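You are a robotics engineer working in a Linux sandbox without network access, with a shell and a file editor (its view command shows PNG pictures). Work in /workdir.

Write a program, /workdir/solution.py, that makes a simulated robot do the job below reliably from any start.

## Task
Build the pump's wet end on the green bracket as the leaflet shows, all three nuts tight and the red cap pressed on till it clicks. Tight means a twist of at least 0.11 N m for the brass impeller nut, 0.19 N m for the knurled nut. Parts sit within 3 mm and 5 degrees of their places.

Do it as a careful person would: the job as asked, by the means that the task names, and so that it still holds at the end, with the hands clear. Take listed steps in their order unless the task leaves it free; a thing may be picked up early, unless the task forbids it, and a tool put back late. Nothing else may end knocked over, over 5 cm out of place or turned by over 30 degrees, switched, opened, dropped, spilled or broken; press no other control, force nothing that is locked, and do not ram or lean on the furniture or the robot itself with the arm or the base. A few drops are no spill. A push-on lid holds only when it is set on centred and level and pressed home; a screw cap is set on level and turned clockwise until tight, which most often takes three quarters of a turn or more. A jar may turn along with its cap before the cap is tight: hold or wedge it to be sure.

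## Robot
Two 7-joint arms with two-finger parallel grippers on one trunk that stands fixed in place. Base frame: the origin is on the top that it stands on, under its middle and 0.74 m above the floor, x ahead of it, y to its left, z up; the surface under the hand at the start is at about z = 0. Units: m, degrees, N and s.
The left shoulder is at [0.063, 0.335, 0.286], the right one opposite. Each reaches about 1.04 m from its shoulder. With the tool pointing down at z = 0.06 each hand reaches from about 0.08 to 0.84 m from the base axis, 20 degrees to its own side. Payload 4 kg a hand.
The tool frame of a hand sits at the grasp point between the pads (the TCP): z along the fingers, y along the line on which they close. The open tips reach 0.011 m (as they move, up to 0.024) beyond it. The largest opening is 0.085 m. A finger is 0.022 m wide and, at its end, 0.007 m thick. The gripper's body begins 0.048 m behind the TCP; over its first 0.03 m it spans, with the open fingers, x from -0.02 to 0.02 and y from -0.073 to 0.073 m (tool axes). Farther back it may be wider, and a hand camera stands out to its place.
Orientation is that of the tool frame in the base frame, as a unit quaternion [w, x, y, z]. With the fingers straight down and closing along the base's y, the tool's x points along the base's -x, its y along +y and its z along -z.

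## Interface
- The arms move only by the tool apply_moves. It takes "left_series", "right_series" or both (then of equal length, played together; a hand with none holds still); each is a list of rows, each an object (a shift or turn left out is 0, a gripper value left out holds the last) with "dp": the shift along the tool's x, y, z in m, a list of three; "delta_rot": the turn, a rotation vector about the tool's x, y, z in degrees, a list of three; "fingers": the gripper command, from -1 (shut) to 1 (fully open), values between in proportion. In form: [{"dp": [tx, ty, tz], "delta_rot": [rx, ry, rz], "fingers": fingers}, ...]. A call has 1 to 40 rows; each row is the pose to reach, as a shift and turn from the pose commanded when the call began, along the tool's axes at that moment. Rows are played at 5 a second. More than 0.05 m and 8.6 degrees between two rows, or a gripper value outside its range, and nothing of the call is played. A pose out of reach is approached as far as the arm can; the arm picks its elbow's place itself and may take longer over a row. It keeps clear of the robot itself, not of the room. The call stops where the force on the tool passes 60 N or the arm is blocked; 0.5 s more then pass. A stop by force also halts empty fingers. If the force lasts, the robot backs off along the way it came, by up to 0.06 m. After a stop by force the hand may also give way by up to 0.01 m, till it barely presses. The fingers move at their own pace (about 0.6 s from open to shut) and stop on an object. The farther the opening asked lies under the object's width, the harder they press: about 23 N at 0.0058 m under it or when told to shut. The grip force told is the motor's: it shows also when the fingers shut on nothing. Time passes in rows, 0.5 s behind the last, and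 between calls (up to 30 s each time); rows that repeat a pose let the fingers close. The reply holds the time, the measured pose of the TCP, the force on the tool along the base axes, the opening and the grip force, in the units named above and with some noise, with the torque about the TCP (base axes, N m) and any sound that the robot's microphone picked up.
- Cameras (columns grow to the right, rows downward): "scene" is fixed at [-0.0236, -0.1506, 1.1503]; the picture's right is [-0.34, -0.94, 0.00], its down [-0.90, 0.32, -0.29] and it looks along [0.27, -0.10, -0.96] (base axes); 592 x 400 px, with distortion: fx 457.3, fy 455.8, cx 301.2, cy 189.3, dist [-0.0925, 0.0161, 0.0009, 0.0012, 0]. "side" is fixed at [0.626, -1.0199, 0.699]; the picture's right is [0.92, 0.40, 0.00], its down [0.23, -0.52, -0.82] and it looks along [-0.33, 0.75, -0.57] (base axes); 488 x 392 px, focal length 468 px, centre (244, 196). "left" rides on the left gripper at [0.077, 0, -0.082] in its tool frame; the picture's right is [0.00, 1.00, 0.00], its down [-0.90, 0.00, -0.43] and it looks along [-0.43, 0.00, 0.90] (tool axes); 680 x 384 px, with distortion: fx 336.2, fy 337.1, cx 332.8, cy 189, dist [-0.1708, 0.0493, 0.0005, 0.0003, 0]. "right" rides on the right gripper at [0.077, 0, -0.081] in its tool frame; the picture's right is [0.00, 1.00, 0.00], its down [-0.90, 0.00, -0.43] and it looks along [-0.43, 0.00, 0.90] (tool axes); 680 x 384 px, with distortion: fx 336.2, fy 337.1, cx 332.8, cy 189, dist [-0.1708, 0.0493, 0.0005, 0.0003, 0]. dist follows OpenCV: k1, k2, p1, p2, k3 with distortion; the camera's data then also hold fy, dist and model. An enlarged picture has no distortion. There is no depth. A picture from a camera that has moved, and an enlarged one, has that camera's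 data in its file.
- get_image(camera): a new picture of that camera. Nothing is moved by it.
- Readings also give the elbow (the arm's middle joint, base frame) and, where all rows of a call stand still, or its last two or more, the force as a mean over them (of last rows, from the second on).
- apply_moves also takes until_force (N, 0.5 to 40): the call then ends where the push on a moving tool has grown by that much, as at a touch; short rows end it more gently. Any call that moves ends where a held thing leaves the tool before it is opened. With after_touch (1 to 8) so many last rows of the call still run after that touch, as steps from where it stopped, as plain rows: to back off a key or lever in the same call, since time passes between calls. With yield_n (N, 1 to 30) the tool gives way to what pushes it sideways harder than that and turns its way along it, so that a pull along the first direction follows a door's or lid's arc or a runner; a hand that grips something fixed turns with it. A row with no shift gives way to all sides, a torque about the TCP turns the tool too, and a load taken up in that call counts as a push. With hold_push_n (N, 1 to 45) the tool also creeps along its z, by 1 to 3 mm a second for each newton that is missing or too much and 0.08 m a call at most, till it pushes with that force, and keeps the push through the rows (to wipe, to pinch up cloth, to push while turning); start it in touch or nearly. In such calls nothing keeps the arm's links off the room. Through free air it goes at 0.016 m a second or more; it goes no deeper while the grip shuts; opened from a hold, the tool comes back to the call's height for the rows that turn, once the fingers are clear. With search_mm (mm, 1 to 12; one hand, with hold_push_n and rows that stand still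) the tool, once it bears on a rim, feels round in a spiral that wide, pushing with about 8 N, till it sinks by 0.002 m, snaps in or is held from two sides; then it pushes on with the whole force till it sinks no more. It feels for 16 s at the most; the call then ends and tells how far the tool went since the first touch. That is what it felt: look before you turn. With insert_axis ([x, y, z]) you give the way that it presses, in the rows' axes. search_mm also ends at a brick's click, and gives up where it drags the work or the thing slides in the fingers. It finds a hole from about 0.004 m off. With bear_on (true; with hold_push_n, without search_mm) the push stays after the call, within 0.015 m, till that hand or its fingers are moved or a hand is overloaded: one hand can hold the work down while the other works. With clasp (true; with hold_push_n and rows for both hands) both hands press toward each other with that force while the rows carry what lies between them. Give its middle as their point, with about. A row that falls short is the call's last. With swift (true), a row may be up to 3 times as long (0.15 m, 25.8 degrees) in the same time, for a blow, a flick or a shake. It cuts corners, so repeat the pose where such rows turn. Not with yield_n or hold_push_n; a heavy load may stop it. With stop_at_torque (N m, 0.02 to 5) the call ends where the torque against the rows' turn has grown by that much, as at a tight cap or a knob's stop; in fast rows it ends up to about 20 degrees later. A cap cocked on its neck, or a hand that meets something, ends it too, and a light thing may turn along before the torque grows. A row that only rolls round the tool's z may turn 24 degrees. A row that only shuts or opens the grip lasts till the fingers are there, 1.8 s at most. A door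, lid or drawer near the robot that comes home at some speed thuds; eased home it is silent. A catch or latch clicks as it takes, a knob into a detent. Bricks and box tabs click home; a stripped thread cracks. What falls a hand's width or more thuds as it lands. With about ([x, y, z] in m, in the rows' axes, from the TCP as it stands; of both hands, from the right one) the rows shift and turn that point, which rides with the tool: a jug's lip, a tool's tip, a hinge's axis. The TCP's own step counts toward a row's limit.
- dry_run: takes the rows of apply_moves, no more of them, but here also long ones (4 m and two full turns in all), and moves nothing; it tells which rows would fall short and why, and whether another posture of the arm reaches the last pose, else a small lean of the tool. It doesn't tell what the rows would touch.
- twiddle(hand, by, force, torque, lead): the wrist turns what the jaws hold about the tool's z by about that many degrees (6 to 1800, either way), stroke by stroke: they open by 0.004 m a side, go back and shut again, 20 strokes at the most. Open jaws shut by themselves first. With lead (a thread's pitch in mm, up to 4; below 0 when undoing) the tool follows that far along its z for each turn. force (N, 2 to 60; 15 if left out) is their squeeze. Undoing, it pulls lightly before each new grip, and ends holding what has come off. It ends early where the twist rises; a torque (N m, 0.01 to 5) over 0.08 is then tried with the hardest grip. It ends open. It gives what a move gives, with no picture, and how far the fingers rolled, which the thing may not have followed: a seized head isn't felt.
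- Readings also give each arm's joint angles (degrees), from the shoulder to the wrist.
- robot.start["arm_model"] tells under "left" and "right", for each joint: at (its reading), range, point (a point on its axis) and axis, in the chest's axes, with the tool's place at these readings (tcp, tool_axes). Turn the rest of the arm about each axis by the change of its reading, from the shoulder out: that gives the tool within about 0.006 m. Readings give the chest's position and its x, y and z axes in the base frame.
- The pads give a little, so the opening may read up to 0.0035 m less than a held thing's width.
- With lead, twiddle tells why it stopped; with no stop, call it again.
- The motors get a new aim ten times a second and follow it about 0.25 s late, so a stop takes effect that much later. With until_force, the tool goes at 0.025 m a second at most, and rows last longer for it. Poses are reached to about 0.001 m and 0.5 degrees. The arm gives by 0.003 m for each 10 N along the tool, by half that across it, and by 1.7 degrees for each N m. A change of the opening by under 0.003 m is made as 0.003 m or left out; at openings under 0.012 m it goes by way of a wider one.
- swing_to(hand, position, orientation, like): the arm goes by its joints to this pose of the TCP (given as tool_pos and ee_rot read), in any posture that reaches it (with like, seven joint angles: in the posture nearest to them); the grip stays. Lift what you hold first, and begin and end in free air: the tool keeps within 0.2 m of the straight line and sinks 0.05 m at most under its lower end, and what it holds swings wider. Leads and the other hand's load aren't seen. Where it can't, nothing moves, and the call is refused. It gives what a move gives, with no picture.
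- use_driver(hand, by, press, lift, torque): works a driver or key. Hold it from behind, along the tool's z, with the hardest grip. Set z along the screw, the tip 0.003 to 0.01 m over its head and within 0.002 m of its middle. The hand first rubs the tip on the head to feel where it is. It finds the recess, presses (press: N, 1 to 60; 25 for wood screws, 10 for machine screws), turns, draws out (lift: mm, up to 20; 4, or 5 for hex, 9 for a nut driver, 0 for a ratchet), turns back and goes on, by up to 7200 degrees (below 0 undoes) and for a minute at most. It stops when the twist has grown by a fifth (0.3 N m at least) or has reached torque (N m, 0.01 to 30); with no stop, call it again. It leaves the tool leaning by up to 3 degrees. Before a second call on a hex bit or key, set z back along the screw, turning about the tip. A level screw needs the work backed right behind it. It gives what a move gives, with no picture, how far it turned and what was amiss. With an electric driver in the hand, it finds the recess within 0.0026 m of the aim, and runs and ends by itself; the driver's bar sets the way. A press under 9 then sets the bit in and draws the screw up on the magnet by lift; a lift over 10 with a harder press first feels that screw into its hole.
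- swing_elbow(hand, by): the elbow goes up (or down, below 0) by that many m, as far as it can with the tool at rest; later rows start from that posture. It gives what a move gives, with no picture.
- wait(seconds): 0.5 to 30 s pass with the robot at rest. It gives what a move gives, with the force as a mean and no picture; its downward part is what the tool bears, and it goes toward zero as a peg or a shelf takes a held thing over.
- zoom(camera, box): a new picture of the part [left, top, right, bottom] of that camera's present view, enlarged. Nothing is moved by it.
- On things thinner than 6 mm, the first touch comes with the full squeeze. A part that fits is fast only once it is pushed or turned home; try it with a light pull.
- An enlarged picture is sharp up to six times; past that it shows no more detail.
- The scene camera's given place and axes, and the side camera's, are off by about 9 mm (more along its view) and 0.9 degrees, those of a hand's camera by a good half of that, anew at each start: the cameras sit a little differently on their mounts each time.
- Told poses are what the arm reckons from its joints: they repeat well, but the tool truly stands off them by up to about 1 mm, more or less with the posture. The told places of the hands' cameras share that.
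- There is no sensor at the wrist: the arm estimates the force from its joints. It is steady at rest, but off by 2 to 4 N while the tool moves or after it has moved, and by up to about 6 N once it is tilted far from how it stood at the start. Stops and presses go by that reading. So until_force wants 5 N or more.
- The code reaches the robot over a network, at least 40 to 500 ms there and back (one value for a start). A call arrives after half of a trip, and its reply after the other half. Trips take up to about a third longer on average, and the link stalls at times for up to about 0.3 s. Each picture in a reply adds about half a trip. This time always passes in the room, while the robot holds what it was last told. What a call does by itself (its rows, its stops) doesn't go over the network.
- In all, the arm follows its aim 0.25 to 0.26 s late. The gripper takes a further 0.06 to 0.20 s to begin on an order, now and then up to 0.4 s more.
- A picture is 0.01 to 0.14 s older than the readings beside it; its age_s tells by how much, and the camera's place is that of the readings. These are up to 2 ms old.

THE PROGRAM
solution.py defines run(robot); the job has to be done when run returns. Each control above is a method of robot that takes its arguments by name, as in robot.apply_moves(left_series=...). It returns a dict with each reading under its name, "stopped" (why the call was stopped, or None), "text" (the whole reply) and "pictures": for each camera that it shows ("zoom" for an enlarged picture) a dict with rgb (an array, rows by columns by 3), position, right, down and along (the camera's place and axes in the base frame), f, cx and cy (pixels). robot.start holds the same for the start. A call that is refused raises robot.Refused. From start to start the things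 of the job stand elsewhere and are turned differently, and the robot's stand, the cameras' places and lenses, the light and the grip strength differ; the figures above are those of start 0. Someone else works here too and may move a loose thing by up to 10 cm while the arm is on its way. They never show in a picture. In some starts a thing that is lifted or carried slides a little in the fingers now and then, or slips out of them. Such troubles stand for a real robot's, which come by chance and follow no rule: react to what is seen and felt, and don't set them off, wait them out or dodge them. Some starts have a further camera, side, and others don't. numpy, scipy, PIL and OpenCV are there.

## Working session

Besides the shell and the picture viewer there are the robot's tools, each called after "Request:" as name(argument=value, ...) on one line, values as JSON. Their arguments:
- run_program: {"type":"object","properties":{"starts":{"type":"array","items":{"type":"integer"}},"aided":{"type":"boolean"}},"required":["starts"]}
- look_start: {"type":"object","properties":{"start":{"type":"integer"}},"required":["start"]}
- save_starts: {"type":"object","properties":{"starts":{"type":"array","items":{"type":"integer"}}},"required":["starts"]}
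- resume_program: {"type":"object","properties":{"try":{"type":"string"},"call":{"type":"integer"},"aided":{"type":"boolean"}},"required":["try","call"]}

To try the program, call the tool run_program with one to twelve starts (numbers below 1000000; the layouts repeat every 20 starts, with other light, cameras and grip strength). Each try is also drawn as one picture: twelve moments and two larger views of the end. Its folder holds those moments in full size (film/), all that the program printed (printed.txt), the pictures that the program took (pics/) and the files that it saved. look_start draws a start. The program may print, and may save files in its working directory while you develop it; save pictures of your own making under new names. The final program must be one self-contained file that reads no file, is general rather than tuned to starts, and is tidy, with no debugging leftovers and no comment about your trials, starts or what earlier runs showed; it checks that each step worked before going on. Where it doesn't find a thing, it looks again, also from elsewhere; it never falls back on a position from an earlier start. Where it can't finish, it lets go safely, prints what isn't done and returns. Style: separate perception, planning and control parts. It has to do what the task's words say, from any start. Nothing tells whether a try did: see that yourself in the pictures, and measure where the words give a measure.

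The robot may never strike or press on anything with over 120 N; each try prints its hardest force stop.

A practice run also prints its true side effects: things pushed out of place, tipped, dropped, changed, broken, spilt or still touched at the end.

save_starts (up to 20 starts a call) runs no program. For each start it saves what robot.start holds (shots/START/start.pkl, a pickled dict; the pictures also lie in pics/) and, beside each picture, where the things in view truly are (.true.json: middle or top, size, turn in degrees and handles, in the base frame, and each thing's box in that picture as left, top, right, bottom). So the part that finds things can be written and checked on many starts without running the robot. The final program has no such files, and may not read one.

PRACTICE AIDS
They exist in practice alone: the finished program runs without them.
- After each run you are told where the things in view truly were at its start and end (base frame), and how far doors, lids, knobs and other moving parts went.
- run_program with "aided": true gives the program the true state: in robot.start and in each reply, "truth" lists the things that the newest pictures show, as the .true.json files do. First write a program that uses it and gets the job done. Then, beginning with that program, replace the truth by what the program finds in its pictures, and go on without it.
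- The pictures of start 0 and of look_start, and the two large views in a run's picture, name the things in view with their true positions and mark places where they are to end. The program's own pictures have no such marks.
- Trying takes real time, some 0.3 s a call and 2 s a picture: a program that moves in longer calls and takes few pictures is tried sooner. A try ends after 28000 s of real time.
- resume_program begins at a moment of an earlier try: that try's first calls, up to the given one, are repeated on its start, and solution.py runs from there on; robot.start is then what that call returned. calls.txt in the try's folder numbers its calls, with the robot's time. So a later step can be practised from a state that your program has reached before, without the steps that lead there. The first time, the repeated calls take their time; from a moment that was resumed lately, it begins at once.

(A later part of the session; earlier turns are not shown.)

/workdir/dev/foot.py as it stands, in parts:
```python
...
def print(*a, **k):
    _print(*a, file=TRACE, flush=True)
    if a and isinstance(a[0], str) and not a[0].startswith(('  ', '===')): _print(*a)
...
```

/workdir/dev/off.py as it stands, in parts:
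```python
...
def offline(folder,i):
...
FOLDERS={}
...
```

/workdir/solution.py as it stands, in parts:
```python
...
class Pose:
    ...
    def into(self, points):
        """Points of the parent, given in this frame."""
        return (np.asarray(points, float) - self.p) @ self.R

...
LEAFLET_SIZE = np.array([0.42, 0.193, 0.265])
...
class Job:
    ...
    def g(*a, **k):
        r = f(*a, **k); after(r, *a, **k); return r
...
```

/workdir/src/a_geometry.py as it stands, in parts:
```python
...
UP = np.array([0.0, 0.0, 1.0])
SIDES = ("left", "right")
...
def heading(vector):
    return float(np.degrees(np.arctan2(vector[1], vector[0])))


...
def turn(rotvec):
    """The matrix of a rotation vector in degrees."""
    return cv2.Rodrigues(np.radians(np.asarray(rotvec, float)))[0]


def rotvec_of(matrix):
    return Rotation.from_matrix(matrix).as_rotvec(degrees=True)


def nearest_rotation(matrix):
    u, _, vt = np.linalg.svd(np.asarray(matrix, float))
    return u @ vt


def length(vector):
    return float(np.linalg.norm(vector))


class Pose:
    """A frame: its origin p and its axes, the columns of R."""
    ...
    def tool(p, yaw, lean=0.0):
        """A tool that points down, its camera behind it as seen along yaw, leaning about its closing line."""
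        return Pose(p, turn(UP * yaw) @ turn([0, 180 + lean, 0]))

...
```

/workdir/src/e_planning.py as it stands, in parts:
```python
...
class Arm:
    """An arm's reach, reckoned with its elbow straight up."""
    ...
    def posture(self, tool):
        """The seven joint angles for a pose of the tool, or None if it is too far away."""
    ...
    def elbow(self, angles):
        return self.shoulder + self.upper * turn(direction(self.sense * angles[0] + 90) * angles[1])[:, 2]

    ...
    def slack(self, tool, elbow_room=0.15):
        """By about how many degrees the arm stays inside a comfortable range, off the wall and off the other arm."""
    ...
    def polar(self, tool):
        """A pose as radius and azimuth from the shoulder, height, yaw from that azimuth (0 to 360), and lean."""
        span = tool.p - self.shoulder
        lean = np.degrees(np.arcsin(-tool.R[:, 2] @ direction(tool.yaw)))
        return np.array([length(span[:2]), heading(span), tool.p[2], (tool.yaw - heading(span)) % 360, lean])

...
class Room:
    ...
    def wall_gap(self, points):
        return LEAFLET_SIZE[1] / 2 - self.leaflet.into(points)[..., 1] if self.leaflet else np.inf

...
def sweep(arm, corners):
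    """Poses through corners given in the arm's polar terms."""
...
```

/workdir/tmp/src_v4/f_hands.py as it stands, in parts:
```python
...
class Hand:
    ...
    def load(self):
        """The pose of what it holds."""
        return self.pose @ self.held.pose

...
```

```bash
cd /workdir && for s in 62 63; do echo "== $s"; n=$(grep -an 'Trouble with the knurled nuts' runs/028_start$s/trace.txt | head -1 | cut -d: -f1); sed -n "$((n-22)),$((n+12))p" runs/028_start$s/trace.txt | cut -c1-250; done
```

```text
== 62
  #394 t=904.8 apply r n=1  p=[270.3, 103.0, 155.5] yaw=-20.2 F=[-0.1, -1.3, -0.4] w=24.8 q=[48, 35, -25, 92, 17, 57, 82] 
  #395 t=905.9 apply r n=2  p=[269.2, 103.1, 159.7] yaw=-20.2 F=[-0.2, -0.9, -1.8] w=24.8 q=[48, 34, -26, 92, 16, 58, 82] 
  #396 t=907.6 apply r n=5 {'until_force': 7} p=[270.3, 102.3, 151.2] yaw=-20.2 F=[0.7, -0.1, 0.0] w=24.4 q=[48, 35, -25, 92, 17, 56, 81] {'stopped': 'stopped in row 5 (right hand): the force on the tool changed by as much as was asked; the commanded
  #397 t=908.4 apply r n=1  p=[270.3, 102.3, 151.2] yaw=-20.2 F=[0.4, -0.1, -0.1] w=24.4 q=[48, 35, -25, 92, 17, 56, 81] 
  #398 t=913.3 apply r n=20 {'hold_push_n': 5} p=[270.5, 102.3, 150.7] yaw=-179.9 F=[-3.9, -2.5, 5.4] w=24.4 q=[73, 32, 14, 94, -10, 55, -55] 
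  #399 t=915.2 apply r n=2  p=[270.5, 102.3, 150.7] yaw=-179.9 F=[-1.3, -1.2, 0.0] w=33.7 q=[73, 32, 14, 94, -10, 55, -55] 
  #400 t=916.5 apply r n=3  p=[270.5, 102.3, 150.7] yaw=-179.9 F=[-1.6, -1.1, 0.0] w=33.7 q=[73, 32, 14, 94, -10, 55, -55] 
  seated knurled nut [270.2, 102.2, 123.1] yaw=-83.1 tilt=0.7 s=0.49 off [-0.2, -0.0, 5.3]  | true-est [-0.1, -0.2, 0.4] tilt 0
  #402 t=918.1 apply r n=3  p=[271.5, 102.2, 152.7] yaw=-179.9 F=[0.3, -2.2, 0.8] w=33.7 q=[73, 32, 14, 93, -10, 56, -55] 
  #403 t=919.6 apply r n=4  p=[270.1, 102.2, 153.7] yaw=-179.9 F=[0.4, -1.3, 0.0] w=33.7 q=[73, 32, 14, 93, -10, 56, -56] 
  #404 t=924.8 apply r n=23  p=[270.3, 101.9, 153.9] yaw=-20.7 F=[0.4, -0.3, 0.2] w=33.7 q=[47, 35, -27, 92, 18, 57, 79] 
  #405 t=926.3 apply r n=4  p=[270.5, 101.9, 153.7] yaw=0.0 F=[1.0, -1.8, 1.2] w=33.7 q=[43, 36, -33, 92, 22, 58, 97] 
  #406 t=988.9 twidd r n=0 {'by': 900.0, 'force': 15, 'torque': 0.22, 'lead': 1.0} p=[270.8, 102.5, 152.3] yaw=-179.8 F=[-0.6, -1.7, 1.2] w=37.3 q=[66, 32, 3, 92, -2, 56, -62] {'fingers rolled': 900.0, 'strokes': 6}
  #407 t=990.2 apply r n=3  p=[270.8, 102.5, 152.3] yaw=-179.8 F=[-0.5, -1.7, 1.4] w=37.3 q=[66, 32, 3, 92, -2, 56, -62] 
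  seated knurled nut [270.0, 102.5, 120.3] yaw=-88.6 tilt=1.2 s=0.41 off [-0.4, 0.3, 2.5]  | true-est [0.2, -0.4, 0.2] tilt 0
  #409 t=991.8 apply r n=3  p=[269.6, 102.1, 154.1] yaw=-179.8 F=[1.7, -0.6, 0.2] w=37.3 q=[66, 32, 3, 92, -2, 56, -62] 
  #410 t=993.3 apply r n=4  p=[270.3, 101.8, 153.8] yaw=-179.7 F=[1.7, 0.7, 1.2] w=37.3 q=[65, 32, 2, 93, -2, 55, -62] 
  #411 t=998.5 apply r n=23  p=[269.8, 102.0, 154.1] yaw=-20.7 F=[0.6, -1.2, -1.0] w=37.3 q=[40, 38, -39, 92, 27, 59, 72] 
  #412 t=1000.0 apply r n=4  p=[270.5, 102.0, 153.8] yaw=0.5 F=[-0.9, -0.5, -0.9] w=37.3 q=[37, 40, -45, 92, 31, 61, 90] 
  #413 t=1038.6 twidd r n=0 {'by': 668.74, 'force': 15, 'torque': 0.22, 'lead': 1.0} p=[270.6, 102.2, 152.4] yaw=51.5 F=[1.0, 0.6, 0.8] w=36.3 q=[85, 34, 34, 94, -22, 58, -173] {'fingers rolled': 669.0, 'strokes': 4}
  #414 t=1040.3 apply r n=5  p=[270.6, 101.9, 179.4] yaw=51.5 F=[1.3, -2.2, -0.8] w=36.0 q=[89, 34, 40, 92, -24, 63, -172] 
  #415 t=1042.0 apply r n=15  p=[270.7, 101.4, 179.9] yaw=23.3 F=[0.6, -1.4, 1.2] w=36.0 q=[106, 53, 83, 93, -53, 82, -175] {'right hand out of reach, approached as far as the arm can': "row 5 (row 5: the arm would meet the robot's body; short by 0.0
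Trouble with the knurled nuts: the arm fell short.
  #416 t=1043.1 apply r n=2  p=[270.8, 102.3, 191.3] yaw=23.4 F=[1.3, -0.4, 0.1] w=36.0 q=[106, 53, 84, 92, -53, 84, -175] {'right hand out of reach, approached as far as the arm can': "row 2 (row 2: the arm would meet the robot's body; short by 0.00
  #417 t=1044.0 apply r n=7  p=[270.8, 102.2, 190.9] yaw=23.4 F=[1.3, -0.4, 0.2] w=36.0 q=[106, 53, 84, 92, -53, 84, -175] {'right hand out of reach, approached as far as the arm can': "row 1 (row 1: the arm would meet the robot's body; short by 0.03
Trouble with the knurled nuts: the arm fell short.
  #418 t=1045.1 apply r n=2  p=[270.8, 102.2, 191.0] yaw=23.4 F=[1.7, -0.4, 0.0] w=36.0 q=[106, 53, 84, 92, -53, 84, -175] {'right hand out of reach, approached as far as the arm can': "row 2 (row 2: the arm would meet the robot's body; short by 0.02
  #419 t=1046.0 apply r n=7  p=[270.8, 102.2, 191.0] yaw=23.4 F=[1.6, -0.4, 0.2] w=36.0 q=[106, 53, 84, 92, -53, 84, -175] {'right hand out of reach, approached as far as the arm can': "row 1 (row 1: the arm would meet the robot's body; short by 0.03
Trouble with the knurled nuts: the arm fell short.
  #420 t=1047.1 apply r n=2  p=[270.8, 102.2, 191.0] yaw=23.4 F=[1.5, -0.4, 0.2] w=36.0 q=[106, 53, 84, 92, -53, 84, -175] {'right hand out of reach, approached as far as the arm can': "row 2 (row 2: the arm would meet the robot's body; short by 0.02
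  #421 t=1048.0 apply r n=7  p=[270.8, 102.2, 191.0] yaw=23.4 F=[1.5, -0.6, 0.2] w=36.0 q=[106, 53, 84, 92, -53, 84, -175] {'right hand out of reach, approached as far as the arm can': "row 1 (row 1: the arm would meet the robot's body; short by 0.03
Trouble with the knurled nuts: the arm fell short.
  #422 t=1049.1 apply r n=2  p=[270.8, 102.2, 191.0] yaw=23.4 F=[1.6, -0.4, 0.2] w=36.0 q=[106, 53, 84, 92, -53, 84, -175] {'right hand out of reach, approached as far as the arm can': "row 2 (row 2: the arm would meet the robot's body; short by 0.02
  #423 t=1050.0 apply r n=7  p=[270.8, 102.2, 191.0] yaw=23.4 F=[1.6, -0.4, 0.2] w=36.0 q=[106, 53, 84, 92, -53, 84, -175] {'right hand out of reach, approached as far as the arm can': "row 1 (row 1: the arm would meet the robot's body; short by 0.03
Trouble with the knurled nuts: the arm fell short.
== 63
  #533 t=1234.4 apply r n=3  p=[320.3, 151.1, 153.4] yaw=149.5 F=[-1.8, 0.0, -1.7] w=36.0 q=[68, 40, 11, 77, -8, 64, -86] 
  #534 t=1236.1 apply r n=4  p=[320.0, 151.8, 153.9] yaw=149.5 F=[-1.4, 0.0, -2.1] w=36.0 q=[68, 40, 11, 78, -8, 63, -86] 
  #535 t=1241.6 apply r n=23  p=[320.0, 151.3, 153.4] yaw=-51.2 F=[-2.6, 0.3, -1.7] w=36.0 q=[46, 43, -29, 77, 22, 65, 51] 
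  #536 t=1243.2 apply r n=4  p=[319.7, 151.3, 153.3] yaw=-30.5 F=[-2.1, 0.6, -0.8] w=36.0 q=[43, 45, -34, 77, 26, 66, 69] 
  #537 t=1279.8 twidd r n=0 {'by': 546.88, 'force': 15, 'torque': 0.22, 'lead': 1.0} p=[320.0, 152.2, 153.3] yaw=142.3 F=[-0.6, -0.1, -2.5] w=36.0 q=[67, 40, 11, 78, -8, 64, -93] {'fingers rolled': 547.0, 'strokes': 4}
  #538 t=1281.6 apply r n=5  p=[320.0, 151.9, 180.1] yaw=142.3 F=[-0.5, -0.8, -1.5] w=36.0 q=[67, 39, 11, 75, -8, 67, -93] 
  #539 t=1287.4 apply r n=24  p=[321.6, 153.6, 179.3] yaw=-57.0 F=[-2.3, 0.2, -0.8] w=36.0 q=[46, 42, -29, 74, 20, 70, 47] 
  #540 t=1289.4 apply r n=6  p=[320.6, 152.8, 179.7] yaw=-50.1 F=[-1.8, 0.0, -1.0] w=36.0 q=[45, 43, -31, 74, 21, 70, 53] 
  #541 t=1290.9 apply r n=3  p=[320.6, 152.8, 179.7] yaw=-50.1 F=[-1.6, 0.0, -1.1] w=36.0 q=[45, 43, -31, 74, 21, 70, 53] 
  seated knurled nut [320.4, 151.7, 119.1] yaw=-81.2 tilt=0.7 s=0.28 off [0.2, -0.2, 1.1]  | true-est [-0.4, 0.3, 0.4] tilt 0
  #543 t=1292.6 apply r n=1  p=[320.6, 152.8, 179.7] yaw=-50.1 F=[-1.9, 0.0, -0.9] w=36.0 q=[45, 43, -31, 74, 21, 70, 53] 
  #544 t=1294.8 apply r n=4 {'until_force': 8} p=[319.9, 151.8, 152.5] yaw=-50.1 F=[-0.5, 1.1, -0.2] w=36.0 q=[46, 44, -30, 76, 22, 66, 52] 
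  #545 t=1296.2 apply r n=3  p=[319.9, 151.9, 152.6] yaw=-50.1 F=[-0.7, 1.1, -0.3] w=36.0 q=[46, 44, -30, 76, 22, 66, 52] 
  #546 t=1297.9 apply r n=4  p=[320.6, 151.9, 153.1] yaw=-50.1 F=[-2.1, 0.0, -0.4] w=36.0 q=[45, 44, -30, 77, 22, 65, 52] 
  #547 t=1355.2 twidd r n=0 {'by': 749.35, 'force': 15, 'torque': 0.22, 'lead': 1.0} p=[319.3, 151.5, 152.0] yaw=-161.7 F=[-1.5, 1.2, -2.5] w=36.7 q=[59, 40, -4, 78, 2, 62, -45] {'stopped': 'the twist at the wrist rose to the torque asked for', 'fing
  #548 t=1358.1 apply r n=10  p=[319.0, 151.1, 152.2] yaw=-101.8 F=[-0.7, 0.0, -2.5] w=36.7 q=[50, 41, -20, 78, 13, 62, 7] 
  #549 t=1370.3 twidd r n=0 {'by': 60.0, 'force': 15, 'torque': 0.32, 'lead': 1.0} p=[319.6, 151.1, 152.2] yaw=-117.3 F=[-1.2, 0.6, -0.5] w=37.6 q=[53, 41, -15, 78, 11, 62, -7] {'stopped': 'the twist at the wrist rose to the torque asked for', 'finge
  #550 t=1372.1 apply r n=5  p=[319.3, 151.0, 180.1] yaw=-117.3 F=[-1.1, 0.2, -2.1] w=37.6 q=[52, 39, -16, 76, 10, 66, -6] 
  seated knurled nut [320.0, 151.6, 117.4] yaw=-86.9 tilt=0.5 s=0.53 off [-0.2, -0.3, -0.6]  | true-est [0.1, 0.4, 0.1] tilt 0
  #552 t=1377.6 apply r n=20  p=[320.2, 47.2, 179.0] yaw=-40.1 F=[-1.6, 0.2, -1.9] w=37.6 q=[32, 32, -36, 95, 21, 60, 66] 
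  #553 t=1379.1 apply r n=3  p=[320.2, 47.2, 179.0] yaw=-40.1 F=[-1.6, 0.1, -2.0] w=37.6 q=[32, 32, -36, 95, 21, 60, 66] 
  seated knurled nut [320.1, 47.8, 120.5] yaw=-88.8 tilt=0.3 s=0.15 off [0.1, -0.2, 2.6]  | true-est [-0.1, 0.3, -1.0] tilt 0
Trouble with the knurled nuts: it is not on its thread.
  #555 t=1381.0 apply r n=2  p=[320.5, 48.0, 199.9] yaw=-40.1 F=[-1.5, -0.1, -1.9] w=37.6 q=[31, 31, -36, 93, 20, 63, 67] 
  #556 t=1383.9 apply r n=10  p=[320.2, 151.9, 179.7] yaw=-49.9 F=[-0.6, 0.9, -2.0] w=37.6 q=[45, 42, -31, 75, 21, 68, 53] 
  #557 t=1385.4 apply r n=3  p=[320.2, 151.9, 179.6] yaw=-49.9 F=[-0.7, 1.1, -1.9] w=37.6 q=[45, 42, -31, 75, 21, 68, 53] 
  seated knurled nut [320.2, 151.6, 116.7] yaw=-89.1 tilt=0.8 s=0.35 off [0.1, -0.3, -1.3]  | true-est [-0.3, 0.5, 0.8] tilt 0
  #559 t=1387.1 apply r n=1  p=[320.2, 151.9, 179.6] yaw=-49.9 F=[-0.8, 0.5, -1.8] w=37.6 q=[45, 42, -31, 75, 21, 68, 53] 
  #560 t=1389.3 apply r n=4 {'until_force': 8} p=[320.2, 152.1, 151.6] yaw=-49.9 F=[-1.8, -0.1, -0.7] w=37.6 q=[45, 44, -30, 78, 22, 64, 52] 
  #561 t=1390.7 apply r n=3  p=[320.2, 152.0, 151.7] yaw=-49.9 F=[-1.6, -0.2, -0.3] w=37.6 q=[45, 44, -30, 78, 22, 64, 52] 
  #562 t=1403.3 twidd r n=0 {'by': 360.0, 'force': 15, 'torque': 0.22, 'lead': 1.0} p=[320.0, 152.1, 151.7] yaw=-69.6 F=[-1.6, 0.8, -2.0] w=37.9 q=[47, 42, -25, 78, 18, 63, 35] {'stopped': 'the twist at the wrist rose to the torque asked for', 'finge
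  #563 t=1415.0 twidd r n=0 {'by': 60.0, 'force': 15, 'torque': 0.32, 'lead': 1.0} p=[320.1, 152.0, 151.5] yaw=-76.2 F=[-1.2, -0.7, -0.9] w=36.0 q=[48, 42, -24, 78, 17, 63, 30] {'stopped': 'the twist at the wrist rose to the torque asked for', 'finge
  #564 t=1416.9 apply r n=5  p=[319.7, 151.2, 180.1] yaw=-76.2 F=[-2.3, 0.6, -1.6] w=36.0 q=[48, 40, -24, 76, 16, 67, 30] 
  seated knurled nut [320.1, 151.6, 116.2] yaw=-81.7 tilt=1.0 s=0.44 off [-0.0, -0.3, -1.8]  | true-est [-0.2, 0.5, 1.3] tilt 0
  #566 t=1421.3 apply r n=14  p=[319.6, 47.3, 178.9] yaw=-39.8 F=[-1.9, -0.5, -1.5] w=36.0 q=[32, 32, -35, 95, 20, 59, 67] 
```

```bash
cd /workdir && n=$(grep -an 'was blocked' runs/028_start71/trace.txt | head -1 | cut -d: -f1); sed -n "$((n-22)),$((n+14))p" runs/028_start71/trace.txt | cut -c1-230
```

```text
  #154 t=280.3 apply l n=40  p=[173.6, 149.0, 369.3] yaw=82.1 F=[1.3, -2.7, 0.3] w=0.0 q=[62, -8, -2, 103, 5, 92, 34] {'stopped': 'stopped in row 18 (left hand): the held thing left the tool; the commanded pose is now the measured
Trouble with the seal chamber: the seal chamber left the fingers.
  #155 t=282.0 apply l n=2  p=[173.6, 149.0, 369.3] yaw=82.1 F=[1.1, -2.8, 0.7] w=30.0 q=[62, -8, -2, 103, 5, 92, 34] 
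  #156 t=283.2 apply l n=2  p=[173.5, 149.3, 389.5] yaw=82.1 F=[2.9, 2.0, 0.6] w=30.0 q=[62, -8, -2, 100, 5, 96, 34] 
  #158 t=287.2 apply l n=13  p=[142.7, 21.1, 300.4] yaw=140.0 F=[0.4, 0.0, 0.9] w=85.2 q=[64, 3, -11, 105, 0, 72, -35] 
  recognise [('seal ', 0.49), ('seal ', 0.36)] [176.0, 173.0] -> seal chamber180 [185.6, 172.7, -0.2] yaw=0.0 tilt=0.0 s=0.48  | true-est [0.4, -0.7, 0.8] tilt 180
  recognise [('seal ', 0.16)] [-77.0, -285.0] -> None  | true-est [263.2, 457.0, 0.5] tilt 180
  scan 4 6.7 s; missing {}
  #166 t=299.5 apply l n=16  p=[188.7, 172.5, 82.3] yaw=-179.9 F=[2.0, -2.3, -0.1] w=72.5 q=[31, 34, 5, 126, -22, 54, -8] 
  recognise [('seal ', 0.48)] [186.0, 173.0] -> seal chamber180 [182.4, 172.6, -2.2] yaw=0.0 tilt=0.0 s=0.53  | true-est [3.6, -0.6, 2.8] tilt 180
  take left lean=-35 yaw=-180 cost=291 suits=False
  scan 1 0.1 s; missing {}
  #169 t=303.0 apply l n=3  p=[185.6, 172.6, 52.1] yaw=-179.9 F=[0.5, -2.0, -1.9] w=72.5 q=[30, 39, 4, 127, -23, 48, -6] 
  close seal chamber180 [182.4, 172.6, -2.2] yaw=0.0 tilt=0.0 s=0.53  | true-est [3.6, -0.6, 2.8] tilt 180
  #170 t=305.1 apply l n=4 {'until_force': 8} p=[186.4, 172.6, 25.0] yaw=-179.9 F=[0.3, 0.4, -1.1] w=72.5 q=[29, 44, 3, 127, -25, 44, -4] 
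  #171 t=306.3 apply l n=2  p=[186.4, 172.6, 25.1] yaw=-179.9 F=[0.4, 0.4, -1.2] w=72.5 q=[29, 44, 3, 127, -25, 44, -4] 
  close seal chamber180 [182.4, 172.6, -2.2] yaw=0.0 tilt=0.0 s=0.53  | true-est [3.6, -0.6, 2.8] tilt 180
  #172 t=308.3 apply l n=2  p=[186.4, 172.6, 25.1] yaw=-180.0 F=[0.4, 0.7, -1.6] w=59.5 q=[29, 44, 3, 127, -25, 44, -4] 
  #173 t=309.5 apply l n=2  p=[185.7, 172.7, 80.7] yaw=-179.9 F=[0.9, 1.2, -2.8] w=59.5 q=[31, 35, 4, 127, -22, 53, -8] 
  #174 t=312.3 apply l n=10  p=[237.1, -5.9, 420.6] yaw=169.2 F=[0.4, 1.6, -1.8] w=59.5 q=[58, 9, -4, 76, 0, 95, -52] 
  #175 dry left hand would fall short: row 11, 12, 13, 14, 15, 16, 17, 18, 19, 20, 21, 22, 23, 24, 25, 26, 27, 30 (row 11: the arm would meet the robot's body; short by 0.021 m and 3.0 degrees; another posture o
  #176 dry left hand would fall short: row 24, 25, 26, 27, 28, 29, 30, 31, 32, 33, 34, 35, 36, 37 (row 24: the arm would meet the robot's body; short by 0.017 m and 92.0 degrees; another posture of the arm reach
  #178 t=320.9 apply l n=20  p=[478.0, -124.0, 128.3] yaw=88.8 F=[0.6, 2.3, -5.2] w=59.5 q=[-1, 57, -54, 98, 14, 16, 53] {'stopped': 'stopped in row 16 (left hand): the arm was blocked (upper arm on something outside); the command
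Trouble with the seal chamber: stopped in row 16 (left hand): the arm was blocked (upper arm on something outside); the commanded pose is now the measured one.
  #179 t=322.6 apply l n=4  p=[475.9, -124.8, 203.9] yaw=88.6 F=[0.0, 0.6, -2.3] w=59.5 q=[-4, 50, -59, 95, 11, 25, 51] {'the left upper arm leant on something, up to 47 N': '', 'hardest press of base, trunk or arm so far': '117 N
  #180 t=325.7 apply l n=10  p=[235.4, -2.2, 422.0] yaw=73.6 F=[0.6, 1.3, 0.1] w=59.5 q=[18, 15, -60, 75, 13, 96, 31] {'hardest press of base, trunk or arm so far': '117 N', 'stops so far': 1}
  #181 t=329.4 swing l n=0  p=[236.9, -6.8, 419.9] yaw=74.0 F=[-0.6, 1.0, -0.5] w=59.5 q=[60, 9, -2, 76, 0, 95, 44] {'hardest press of base, trunk or arm so far': '117 N', 'stops so far': 1}
  #182 dry left hand would fall short: row 15, 16, 17, 18, 19, 20, 21, 22, 23, 24, 25, 30 (row 15: the arm would meet the robot's body; short by 0.01 m and 1.0 degrees; another posture of the arm reaches the las
  #183 dry left hand would fall short: row 16, 17, 18, 19, 20, 21, 22, 23, 24, 25, 28, 29, 30 (row 16: the arm would meet the robot's body; short by 0.074 m and 3.0 degrees; another posture of the arm reaches th
  #185 t=337.8 apply l n=17  p=[510.4, -146.8, 57.7] yaw=88.5 F=[0.6, -0.4, -1.5] w=59.5 q=[17, 57, -21, 90, -61, 28, 120] {'hardest press of base, trunk or arm so far': '117 N', 'stops so far': 1}
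  #186 t=339.8 apply l n=6 {'until_force': 6} p=[511.0, -146.6, 35.1] yaw=88.5 F=[-0.1, 0.0, -0.8] w=59.5 q=[16, 60, -22, 90, -62, 26, 122] {'hardest press of base, trunk or arm so far': '117 N', 'stops so far': 1}
  #187 t=341.3 apply l n=2  p=[511.0, -146.7, 35.3] yaw=88.5 F=[-0.4, -0.4, 0.4] w=68.9 q=[16, 60, -23, 90, -62, 25, 123] {'hardest press of base, trunk or arm so far': '117 N', 'stops so far': 1}
  #188 t=342.6 apply l n=2  p=[510.6, -146.0, 89.7] yaw=88.6 F=[1.4, -0.7, -1.4] w=68.9 q=[18, 53, -19, 90, -60, 30, 116] {'hardest press of base, trunk or arm so far': '117 N', 'stops so far': 1}
  #189 t=345.9 apply l n=12  p=[236.8, -5.5, 420.4] yaw=73.2 F=[0.2, 1.2, -0.2] w=68.9 q=[62, 9, 0, 76, 0, 95, 45] {'hardest press of base, trunk or arm so far': '117 N', 'stops so far': 1}
  #190 t=349.2 swing l n=0  p=[342.0, 227.6, 500.0] yaw=160.0 F=[1.4, 0.7, 2.6] w=68.9 q=[29, 0, 9, 71, 0, 109, 0] {'hardest press of base, trunk or arm so far': '117 N', 'stops so far': 1}
  #191 t=356.8 swing r n=0  p=[198.7, -41.9, 420.1] yaw=-115.7 F=[2.4, 0.9, -0.4] w=34.8 q=[48, 1, -16, 84, 0, 94, 0] {'hardest press of base, trunk or arm so far': '117 N', 'stops so far': 1}
  #193 t=363.5 apply r n=27  p=[510.8, -161.7, 97.8] yaw=88.5 F=[-0.9, 3.2, 0.8] w=72.7 q=[4, 40, 7, 106, -55, 51, -47] {'hardest press of base, trunk or arm so far': '117 N', 'stops so far': 1}
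```

```bash
cd /workdir && ls runs/028_start71; sed -n '174,180p' runs/028_start71/calls.txt | cut -c1-400; python - <<'E'
import pickle,numpy as np
s=pickle.load(open('shots/11/start.pkl','rb')); print(s['arm_model']['left'])
E
grep -a -h 'hardest press' runs/02*/trace.txt runs/01[5-9]*/trace.txt | grep -a -o "hardest press[^,]*,[^,]*" | sort | uniq -c; grep -a -l 'leant on\|was blocked' runs/*/trace.txt
```

```text
calls.txt
film
film.png
log.pkl
pics
printed.txt
solution.py
state0.pkl
state1.pkl
state10.pkl
state11.pkl
state12.pkl
state2.pkl
state3.pkl
state4.pkl
state5.pkl
state6.pkl
state7.pkl
state8.pkl
state9.pkl
trace.txt
174 312.3 s apply_moves
175 314.1 s dry_run
176 316.1 s dry_run
177 316.7 s dry_run
178 320.9 s apply_moves
179 322.6 s apply_moves
180 325.7 s apply_moves
{'at': [22.35, 10.73, -18.85, 85.52, 3.47, 84.29, 138.82], 'range': [[-175.0, 175.0], [-126.0, 126.0], [-175.0, 175.0], [2.0, 145.0], [-175.0, 175.0], [-117.0, 117.0], [-175.0, 175.0]], 'point': [[0.06, 0.33, -0.1283], [0.062, 0.335, 0.0], [0.1007, 0.326, 0.2067], [0.1327, 0.3063, 0.4138], [0.2845, 0.1647, 0.3936], [0.3637, 0.0951, 0.3832], [0.3636, 0.0949, 0.2157]], 'axis': [[0.0, 0.0, -1.0], [0.3803, 0.9249, 0.0], [0.1721, -0.0708, 0.9825], [0.6536, 0.7545, -0.0601], [0.7482, -0.656, -0.0988], [0.6593, 0.7519, 0.0001], [0.0006, -0.0004, -1.0]], 'slides': [False, False, False, False, False, False, False], 'tcp': [0.3637, 0.0949, 0.0737], 'tool_axes': [[-1.0, 0.0011, -0.0006], [0.0011, 1.0, -0.0004], [0.0006, -0.0004, -1.0]]}
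    300 hardest press of base, trunk or arm so far': '117 N'
runs/028_start71/trace.txt
```

```bash
cd /workdir && cat > tmp/k1.py <<'E'
exec(open('/workdir/dev/off.py').read()); import re
class Chain:
    def __init__(s,start,side):
        m=start['arm_model'][side]; chest=Pose(start["chest position"], nearest_rotation(np.transpose(start["chest axes"])))
        s.at=np.array(m['at']); s.P=chest.out(m['point']); s.A=np.array(m['axis'])@chest.R.T; s.tool=chest@Pose(m['tcp'],nearest_rotation(np.transpose(m['tool_axes']))); s.lim=np.array(m['range'])
    def fk(s,q):
        T=Pose(); P=[];A=[]
        for p,a,d in zip(s.P,s.A,q-s.at):
            P.append(T.out(p)); A.append(T.R@a); R=turn(a*d); T=T@Pose(p-R@p,R)
        return T@s.tool,np.array(P),np.array(A)
    def jac(s,q):
        T,P,A=s.fk(q); return T,np.vstack([np.cross(A,T.p-P).T,A.T])
    def track(s,q,poses,W=np.ones(7),lam=1e-4,it=2):
        for pose in poses:
            for _ in range(it):
                T,J=s.jac(q); e=np.r_[pose.p-T.p,np.radians(rotvec_of(pose.R@T.R.T))]
                q=q+np.degrees(W*(J.T@np.linalg.solve((J*W)@J.T+lam*np.eye(6),e)))
        return q
def data():
  out=[]
  for f in sorted(glob.glob('/workdir/runs/02[78]_*/trace.txt')):
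    n=int(f.split('start')[1].split('/')[0])%20; st=pickle.load(open(f'/workdir/shots/{n}/start.pkl','rb')); C={s[0]:(Chain(st,s),Arm(st,s)) for s in SIDES}; last={}
    for l in open(f,errors='ignore'):
        m=re.match(r'\s+#(\d+) t=\S+ (\w+) (\w) n=(\d+) (.*?)p=\[(.*?)\] .*q=\[(.*?)\](.*)',l)
        if not m: continue
        q=np.array(eval(m[7]),float); s=m[3]; q0=last.get(s); last[s]=q
        if m[2]!='apply' or q0 is None or int(m[4])<8 or m[5].strip() or 'stopped' in m[8] or 'reach' in m[8]: continue
        c,a=C[s]; A,B=c.fk(q0)[0],c.fk(q)[0]; poses=sweep(a,[a.polar(A),a.polar(B)])
        if int(m[4])-len(poses) in (0,1,4): out.append((f.split('/')[-2],m[1],c,q0,q,poses[:-1]+[B]))
  return out
if __name__=='__main__':
    D=data(); print(len(D))
    E=np.array([(c.track(q0,p)[2]-q[2],q[2]-q0[2],q0[2]) for _,_,c,q0,q,p in D])
    print('rms err',E[:,0].std(),'rms change',E[:,1].std(),np.percentile(abs(E[:,0]),[50,75,90,97,100]))
    for i in np.argsort(-abs(E[:,0]))[:14]: print(D[i][:2],D[i][3].astype(int),D[i][4].astype(int),D[i][2].track(D[i][3],D[i][5]).round().astype(int),len(D[i][5]))
    print(np.linalg.lstsq(np.c_[E[:,2],E[:,0]+E[:,1]],E[:,1],rcond=None)[0])
E
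python tmp/k1.py
```

```text
434
rms err 2.21640353116242 rms change 23.835508688551503 [ 0.7   1.38  2.22  3.78 32.38]
('028_start71', '207') [ 52   1 -13  85   0  94   0] [-27  50 -32 106 -38  38 125] [ -6  45   0 107 -62  55 144] 13
('028_start63', '288') [39  9 -3 76  0 95  0] [  79   71   25   43   10  100 -131] [  75   70   13   43   19  101 -136] 17
('028_start71', '286') [ 18   9  32 120  -6  53   3] [ 24  -7  10 117  18  58 -56] [ 33  -8  18 117  20  59 -58] 4
('028_start71', '298') [ 24  -7  10 117  18  58 -56] [  3  27   6 120  -4  33   5] [  9  27  14 120 -10  33  11] 6
('028_start63', '236') [ 61  27  54 105 -24  73   2] [101  -9  38 118  23  61 -63] [111 -11  45 118  26  62 -66] 5
('028_start65', '303') [ 60  15  -5 110   2  54  15] [ 65  -6 -20 116  12  57 -50] [ 73  -6 -13 116  13  57 -51] 7
('027_start55', '251') [-25  -9 -22 111 -19  67  59] [ 14  50 -26  90 -17  52 -66] [ 11  52 -32  90 -11  51 -71] 16
('028_start71', '185') [60  9 -2 76  0 95 44] [ 17  57 -21  90 -61  28 120] [ 14  58 -26  90 -55  25 116] 13
('028_start61', '512') [ 39   6   9 134  -2  40  82] [ 51   6  22 134  -4  40 -75] [ 55   6  27 134  -5  40 -74] 23
('028_start65', '265') [-45  50  40  69 -11 101  33] [ -2   3  62 106  -3  72 -30] [ -6   3  58 106  -3  72 -31] 9
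('027_start56', '15') [ 36  -6  -6 125  -1  46   2] [50 17 -8 99 10 71 46] [ 47  17 -12  99  11  71  45] 10
('027_start58', '66') [ 14   3  -5 117   0  45   0] [ 13  23   9  90 -12  74 -46] [ 10  23   5  90 -11  74 -47] 10
('028_start71', '282') [56  1 -8 85  0 94  0] [ 10  24  26 129 -20  30  17] [  7  24  22 129 -17  29  14] 14
('028_start62', '14') [ 47  -4  -7 123  -1  46   2] [59 18 -9 98 11 71 45] [ 56  18 -13  98  12  71  44] 10
[-0.01  1.  ]
```

```bash
cd /workdir && cat > tmp/k2.py <<'E'
__name__='x'; exec(open('/workdir/tmp/k1.py').read())
for f in sorted(glob.glob('/workdir/runs/02[1678]_*/trace.txt')):
    d=f.rsplit('/',1)[0]; n=int(d.split('start')[1])%20; st=pickle.load(open(f'/workdir/shots/{n}/start.pkl','rb')); C={s[0]:Chain(st,s) for s in SIDES}
    leaf=Pose(*pickle.load(open(d+'/state0.pkl','rb'))['leaflet']); R=[]; tw=[]
    for l in open(f,errors='ignore'):
        m=re.match(r'\s+#(\d+) t=\S+ (\w+) (\w) n=(\d+) (.*?)p=\[(.*?)\] .*q=\[(.*?)\](.*)',l)
        if m:
            q=np.array(eval(m[7]),float); P=C[m[3]].fk(q)[1]; g=LEAFLET_SIZE[1]/2-leaf.into(P[3:6])[:,1]; R.append((round(g[0]*1e3),m[1],m[2],int(q[2]))); tw.append(abs(q[2]))
    print(d.split('/')[-1],'shoulders',[round((LEAFLET_SIZE[1]/2-leaf.into(c.P[1])[1])*1e3) for c in C.values()],sorted(R)[:2],'twist>45:',sum(t>45 for t in tw),'max',max(tw))
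E
python tmp/k2.py
cat > tmp/x1.py <<'E'
def run(robot):
    def show(r): print(r['time'], r['right_tool_pos'], r['right_ee_rot'], r['right_joint angles'], r['right_elbow'], r['stopped'] if 'stopped' in r else '')
    show(robot.start)
    r = robot.swing_elbow(hand='right', by=0.3); show(r); print(r['text'][:300])
    r = robot.swing_elbow(hand='right', by=0.3); show(r); print(r['text'][:300])
    r = robot.apply_moves(right_series=[{}]*2); show(r)
    r = robot.apply_moves(right_series=[{'delta_rot':[0,0,-8*i]} for i in range(1,21)]); show(r)
    r = robot.apply_moves(right_series=[{'delta_rot':[0,0,-8*i]} for i in range(1,21)]); show(r)
    r = robot.swing_elbow(hand='right', by=0.3); show(r); print(r['text'][:300])
    print(robot.dry_run(right_series=[{'dp':[0,0,-.02]}])['text'])
E
cp tmp/x1.py solution.py
```

```text
021_start42 shoulders [594, 624] [(300, '284', 'twidd', -81), (300, '285', 'apply', -81)] twist>45: 22 max 81.0
021_start43 shoulders [654, 649] [(334, '346', 'apply', -40), (343, '390', 'apply', -33)] twist>45: 44 max 100.0
021_start44 shoulders [654, 663] [(302, '352', 'apply', -124), (306, '353', 'apply', -125)] twist>45: 34 max 125.0Traceback (most recent call last):
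  File "/workdir/tmp/k2.py", line 4, in <module>
    leaf=Pose(*pickle.load(open(d+'/state0.pkl','rb'))['leaflet']); R=[]; tw=[]
                           ~~~~^^^^^^^^^^^^^^^^^^^^^^
FileNotFoundError: [Errno 2] No such file or directory: '/workdir/runs/021_start46/state0.pkl'
```

Request:
resume_program(try="028_start62", call=416, aided=true)

```text
start 62: the program ran to its end; ended at 1057 s after 7 calls; force stops 0; side effects: none; picture: runs/029_start62/film.png
truly, at the start (base frame, m): ceramic seal ring middle [0.25, 0.269, 0.005], turned 149.0 degrees; spring seal middle [0.275, 0.184, 0.008], turned -57.0 degrees; steel seal chamber middle [0.163, 0.213, 0.014], turned 46.0 degrees; impeller middle [0.392, 0.12, 0.011], turned -76.0 degrees; impeller middle [0.092, 0.087, 0.011], turned -62.0 degrees; impeller middle [0.235, 0.448, 0.011], turned 100.0 degrees; diffuser ring middle [0.134, -0.138, 0.013], turned -46.0 degrees; diffuser ring middle [0.247, -0.279, 0.013], turned 88.0 degrees; inlet cover middle [0.376, -0.258, 0.027], turned -32.0 degrees; brass impeller nut middle [0.191, -0.064, 0.008], turned 176.0 degrees; knurled nut middle [0.343, -0.061, 0.009], turned -71.0 degrees; knurled nut middle [0.369, -0.38, 0.009], turned -41.0 degrees; red dust cap middle [0.252, -0.148, 0.008], turned 70.0 degrees; leaflet middle [0.574, -0.03, 0.133], turned -88.0 degrees
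truly, at the end (base frame, m): ceramic seal ring middle [0.27, 0.05, 0.038], turned 165.0 degrees; spring seal middle [0.27, 0.05, 0.051], turned -61.0 degrees; steel seal chamber middle [0.27, 0.049, 0.048], turned 47.0 degrees; impeller middle [0.27, 0.05, 0.07], turned -92.0 degrees; impeller middle [0.27, 0.05, 0.092], turned -93.0 degrees; impeller middle [0.27, 0.05, 0.114], turned -33.0 degrees; diffuser ring middle [0.27, 0.049, 0.07], turned -96.0 degrees; diffuser ring middle [0.27, 0.049, 0.092], turned 23.0 degrees; inlet cover middle [0.269, 0.049, 0.129], turned -90.0 degrees; brass impeller nut middle [0.27, 0.05, 0.133], turned -90.0 degrees; knurled nut middle [0.27, -0.002, 0.127], turned -159.0 degrees; knurled nut middle [0.27, 0.102, 0.128], turned -74.0 degrees; red dust cap middle [0.252, -0.148, 0.008], turned 70.0 degrees; leaflet middle [0.574, -0.03, 0.133], turned -88.0 degrees
1043.1 [0.2706, 0.1023, 0.1913] [0.002, -0.203, 0.979, 0.001] [106.4, 52.6, 84.2, 91.6, -52.7, 84.2, -175.2] [-0.0249, -0.002, 0.5362] None
1044.1 [0.2706, 0.1022, 0.1909] [0.002, -0.203, 0.979, 0.001] [106.4, 52.6, 84.2, 91.6, -52.7, 84.2, -175.2] [-0.0249, -0.002, 0.5362] None
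time: 1044.1
left_tool_pos: [-0.0428, 0.6119, 0.4997]
left_ee_rot: [0.001, 0.575, 0.818, -0.001]
left_force: [1.8, -1.2, 0.2]
left_ft_torque: [0.03, 0.23, 0.23]
left_grip_width: 0.036
left_grip_force: 0.1
left_joint angles: [-95.9, 0.2, 14.6, 70.7, -0.1, 109.3, 0.6]
left_elbow: [0.0541, 0.3319, 0.70
1045.0 [0.2706, 0.1022, 0.191] [0.002, -0.203, 0.979, 0.001] [106.4, 52.6, 84.2, 91.6, -52.7, 84.2, -175.2] [-0.0249, -0.002, 0.5362] None
time: 1045.0
left_tool_pos: [-0.0428, 0.6119, 0.4997]
left_ee_rot: [0.001, 0.575, 0.818, -0.001]
left_force: [1.9, -1.5, 0.1]
left_ft_torque: [0.08, 0.24, 0.23]
left_grip_width: 0.036
left_grip_force: 0.0
left_joint angles: [-95.9, 0.2, 14.6, 70.7, -0.1, 109.3, 0.6]
left_elbow: [0.0541, 0.3319, 0.70
1046.1 [0.2706, 0.1022, 0.191] [0.002, -0.203, 0.979, 0.001] [106.4, 52.6, 84.2, 91.6, -52.7, 84.2, -175.2] [-0.0249, -0.002, 0.5362] None
1050.8 [0.2707, 0.102, 0.1913] [-0.002, 1.0, 0.03, 0.0] [92.6, 34.3, 46.3, 91.1, -26.6, 66.0, -36.8] [0.0571, -0.0891, 0.631] None
1055.5 [0.2705, 0.1023, 0.1912] [0.001, 0.145, 0.989, 0.003] [68.1, 29.0, 6.5, 90.3, -3.6, 60.6, 102.7] [0.1411, -0.1419, 0.6541] None
1056.5 [0.2706, 0.1021, 0.1911] [0.0, 0.146, 0.989, 0.003] [68.1, 29.0, 6.5, 90.3, -3.6, 60.6, 102.6] [0.1411, -0.1419, 0.6541] None
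time: 1056.5
left_tool_pos: [-0.0428, 0.6119, 0.4997]
left_ee_rot: [0.001, 0.575, 0.818, -0.001]
left_force: [2.0, -1.4, 0.2]
left_ft_torque: [0.06, 0.25, 0.23]
left_grip_width: 0.036
left_grip_force: 0.0
left_joint angles: [-95.8, 0.2, 14.6, 70.7, -0.1, 109.3, 0.6]
left_elbow: [0.0541, 0.3319, 0.70
every row is in reach
```

```bash
cd /workdir && sed -i "s#for f in sorted(glob.glob('/workdir/runs/02\[1678\]_\*/trace.txt')):#for f in sorted(glob.glob('/workdir/runs/02[678]_*/trace.txt')):#" tmp/k2.py && python tmp/k2.py
cat > tmp/x1.py <<'E'
def run(robot):
    def show(r): print(r['time'], r['right_tool_pos'], r['right_ee_rot'], r['right_joint angles'], r['right_elbow'], {k: v for k, v in r.items() if not k.startswith(('left_', 'right_', 'chest', 'text', 'pict', 'truth', 'time', 'arm_m'))})
    show(robot.swing_elbow(hand='right', by=0.3))
    show(robot.apply_moves(right_series=[{'delta_rot':[0,0,-8*i]} for i in range(1,15)]))
    show(robot.swing_elbow(hand='right', by=0.3))
    show(robot.swing_elbow(hand='right', by=0.3))
    show(robot.apply_moves(right_series=[{}]*2))
    show(robot.apply_moves(right_series=[{'delta_rot':[0,0,-8*i]} for i in range(1,21)]))
    show(robot.swing_elbow(hand='right', by=0.3))
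E
cp tmp/x1.py solution.py
```

```text
026_start50 shoulders [90, 759] [(90, '123', 'swing', 6), (90, '6', 'swing', -2)] twist>45: 0 max 45.0
026_start51 shoulders [311, 764] [(261, '13', 'apply', -49), (274, '210', 'apply', 6)] twist>45: 11 max 66.0
026_start52 shoulders [617, 624] [(297, '201', 'apply', -30), (297, '202', 'apply', -30)] twist>45: 1 max 97.0
026_start53 shoulders [666, 665] [(380, '63', 'apply', -21), (380, '65', 'apply', -21)] twist>45: 0 max 36.0
027_start54 shoulders [599, 610] [(342, '279', 'apply', 29), (342, '280', 'apply', 29)] twist>45: 3 max 81.0
027_start55 shoulders [318, 777] [(235, '107', 'apply', -24), (235, '108', 'apply', -24)] twist>45: 2 max 75.0
027_start56 shoulders [660, 654] [(349, '470', 'apply', -34), (349, '471', 'apply', -34)] twist>45: 6 max 99.0
027_start57 shoulders [758, 295] [(130, '137', 'apply', -43), (130, '138', 'apply', -43)] twist>45: 9 max 78.0
027_start58 shoulders [320, 772] [(227, '276', 'apply', -14), (229, '273', 'apply', -15)] twist>45: 1 max 47.0
027_start59 shoulders [76, 738] [(76, '247', 'swing', 4), (76, '6', 'swing', 1)] twist>45: 1 max 48.0
028_start61 shoulders [614, 582] [(280, '556', 'apply', -48), (280, '557', 'apply', -48)] twist>45: 21 max 80.0
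028_start62 shoulders [595, 623] [(376, '23', 'apply', -11), (378, '225', 'apply', 23)] twist>45: 49 max 84.0
028_start63 shoulders [655, 657] [(247, '256', 'apply', -66), (247, '257', 'apply', -67)] twist>45: 48 max 79.0
028_start65 shoulders [563, 572] [(176, '559', 'apply', -58), (177, '560', 'apply', -58)] twist>45: 20 max 68.0
028_start66 shoulders [279, 751] [(237, '24', 'apply', -10), (248, '51', 'apply', 1)] twist>45: 3 max 95.0
028_start71 shoulders [307, 768] [(47, '178', 'apply', -54), (59, '179', 'apply', -59)] twist>45: 18 max 78.0
```

Request:
resume_program(try="028_start62", call=416, aided=true)

```text
start 62: the program ran to its end; ended at 1058 s after 7 calls; force stops 0; side effects: none; picture: runs/030_start62/film.png
truly, at the start (base frame, m): ceramic seal ring middle [0.25, 0.269, 0.005], turned 149.0 degrees; spring seal middle [0.275, 0.184, 0.008], turned -57.0 degrees; steel seal chamber middle [0.163, 0.213, 0.014], turned 46.0 degrees; impeller middle [0.392, 0.12, 0.011], turned -76.0 degrees; impeller middle [0.092, 0.087, 0.011], turned -62.0 degrees; impeller middle [0.235, 0.448, 0.011], turned 100.0 degrees; diffuser ring middle [0.134, -0.138, 0.013], turned -46.0 degrees; diffuser ring middle [0.247, -0.279, 0.013], turned 88.0 degrees; inlet cover middle [0.376, -0.258, 0.027], turned -32.0 degrees; brass impeller nut middle [0.191, -0.064, 0.008], turned 176.0 degrees; knurled nut middle [0.343, -0.061, 0.009], turned -71.0 degrees; knurled nut middle [0.369, -0.38, 0.009], turned -41.0 degrees; red dust cap middle [0.252, -0.148, 0.008], turned 70.0 degrees; leaflet middle [0.574, -0.03, 0.133], turned -88.0 degrees
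truly, at the end (base frame, m): steel seal chamber middle [0.27, 0.049, 0.048], turned 47.0 degrees; diffuser ring middle [0.27, 0.049, 0.07], turned -96.0 degrees; diffuser ring middle [0.27, 0.049, 0.092], turned 23.0 degrees; inlet cover middle [0.269, 0.049, 0.129], turned -90.0 degrees; brass impeller nut middle [0.27, 0.05, 0.133], turned -90.0 degrees; knurled nut middle [0.27, -0.002, 0.127], turned -159.0 degrees; knurled nut middle [0.27, 0.102, 0.128], turned -74.0 degrees; red dust cap middle [0.252, -0.148, 0.008], turned 70.0 degrees; leaflet middle [0.574, -0.03, 0.133], turned -88.0 degrees
1044.1 [0.2706, 0.1022, 0.1909] [0.002, -0.203, 0.979, 0.001] [106.4, 52.6, 84.2, 91.6, -52.7, 84.2, -175.2] [-0.0249, -0.002, 0.5362] {'stopped': None, 'right hand out of reach, approached as far as the arm can': 'row 1'}
1047.5 [0.2709, 0.1018, 0.1912] [0.0, 0.925, -0.381, -0.001] [98.5, 38.5, 58.4, 91.2, -34.4, 70.0, -78.2] [0.0291, -0.066, 0.6121] {'stopped': None, "right joints allow a turn about the tool's z of": [110.0, -340.0]}
1049.5 [0.2708, 0.102, 0.1911] [0.0, 0.925, -0.381, -0.001] [81.9, 30.6, 28.0, 90.6, -15.8, 62.6, -94.7] [0.0969, -0.116, 0.646] {'stopped': None, 'right hand out of reach, approached as far as the arm can': 'row 1'}
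1050.9 [0.2706, 0.102, 0.1911] [0.0, 0.925, -0.381, -0.001] [72.3, 29.3, 13.0, 90.2, -7.3, 61.3, -102.2] [0.1281, -0.134, 0.652] {'stopped': None, 'right hand out of reach, approached as far as the arm can': 'row 1'}
1052.0 [0.2705, 0.1019, 0.1909] [0.0, 0.925, -0.381, -0.001] [72.3, 29.3, 13.0, 90.2, -7.4, 61.3, -102.2] [0.1281, -0.134, 0.652] {'stopped': None, "right joints allow a turn about the tool's z of": [110.0, -340.0]}
1056.6 [0.2711, 0.1021, 0.191] [0.0, 0.535, 0.845, 0.002] [46.4, 32.2, -27.5, 89.2, 16.2, 62.4, 37.5] [0.2171, -0.1742, 0.643] {'stopped': None, "right joints allow a turn about the tool's z of": [270.0, -180.0]}
1057.9 [0.2708, 0.102, 0.1912] [0.0, 0.537, 0.844, 0.001] [52.9, 30.5, -17.0, 89.4, 9.8, 61.4, 42.8] [0.192, -0.1651, 0.6491] {'stopped': None, 'right hand out of reach, approached as far as the arm can': 'row 1'}
```

```bash
cd /workdir && cat > tmp/k3.py <<'E'
exec(open('/workdir/dev/off.py').read())
for n in sorted(FOLDERS):
    job=offline(FOLDERS[n],0); room=job.room; out=[]
    for s,a in job.crew.arms.items():
        G=[];S=[]
        for x in (0,.052,-.052):
            p=room.bracket.out([x,0,.153]); tool=Pose.tool(p,heading(p-a.shoulder)+180); q=a.posture(tool); e=a.elbow(q); ax=p+UP*a.wrist_to_tcp-a.shoulder; ax/=length(ax)
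            G.append([min(a.wall_gap(a.shoulder+turn(ax*t)@(e-a.shoulder)) for t in (w,-w)) for w in (0,30,50)]); S.append(a.slack(tool))
        out.append(f'{s[0]} {(np.min(G,0)*1e3).round()} slack {min(S):.0f} r={length((room.bracket.p-a.shoulder)[:2]):.2f}')
    print(n,*out,sep='   ')
E
python tmp/k3.py
```

```text
0   l [348. 228. 166.] slack 23 r=0.55   r [612. 552. 503.] slack 18 r=0.37
1   l [543. 420. 338.] slack 8 r=0.28   r [492. 373. 302.] slack 8 r=0.52
2   l [514. 381. 301.] slack 18 r=0.35   r [517. 398. 325.] slack 14 r=0.43
3   l [551. 432. 356.] slack 19 r=0.35   r [531. 425. 355.] slack 17 r=0.50
4   l [575. 470. 395.] slack 12 r=0.29   r [527. 433. 372.] slack 11 r=0.59
5   l [498. 362. 279.] slack 13 r=0.37   r [502. 367. 286.] slack 13 r=0.37
6   l [336. 217. 156.] slack 23 r=0.55   r [610. 546. 494.] slack 18 r=0.37
7   l [557. 438. 362.] slack 19 r=0.35   r [537. 430. 361.] slack 17 r=0.50
8   l [560. 443. 367.] slack 19 r=0.35   r [536. 429. 358.] slack 17 r=0.50
9   l [577. 507. 452.] slack 11 r=0.37   r [290. 173. 114.] slack 23 r=0.55
10   l [222. 132.  90.] slack 29 r=0.46   r [574. 483. 427.] slack 3 r=0.49
11   l [342. 203. 136.] slack 17 r=0.36   r [615. 534. 475.] slack 6 r=0.38
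12   l [537. 406. 327.] slack 18 r=0.35   r [528. 407. 331.] slack 14 r=0.43
13   l [533. 437. 376.] slack 11 r=0.59   r [583. 479. 405.] slack 12 r=0.29
14   l [520. 389. 310.] slack 18 r=0.35   r [514. 393. 317.] slack 14 r=0.43
15   l [367. 273. 224.] slack 0 r=0.65   r [614. 532. 475.] slack 28 r=0.40
16   l [560. 443. 368.] slack 19 r=0.35   r [531. 422. 351.] slack 17 r=0.50
17   l [623. 574. 529.] slack 10 r=0.36   r [343. 209. 142.] slack 21 r=0.45
18   l [365. 271. 222.] slack -0 r=0.65   r [609. 528. 471.] slack 28 r=0.40
19   l [220. 140. 106.] slack 29 r=0.46   r [579. 481. 421.] slack 10 r=0.49
```

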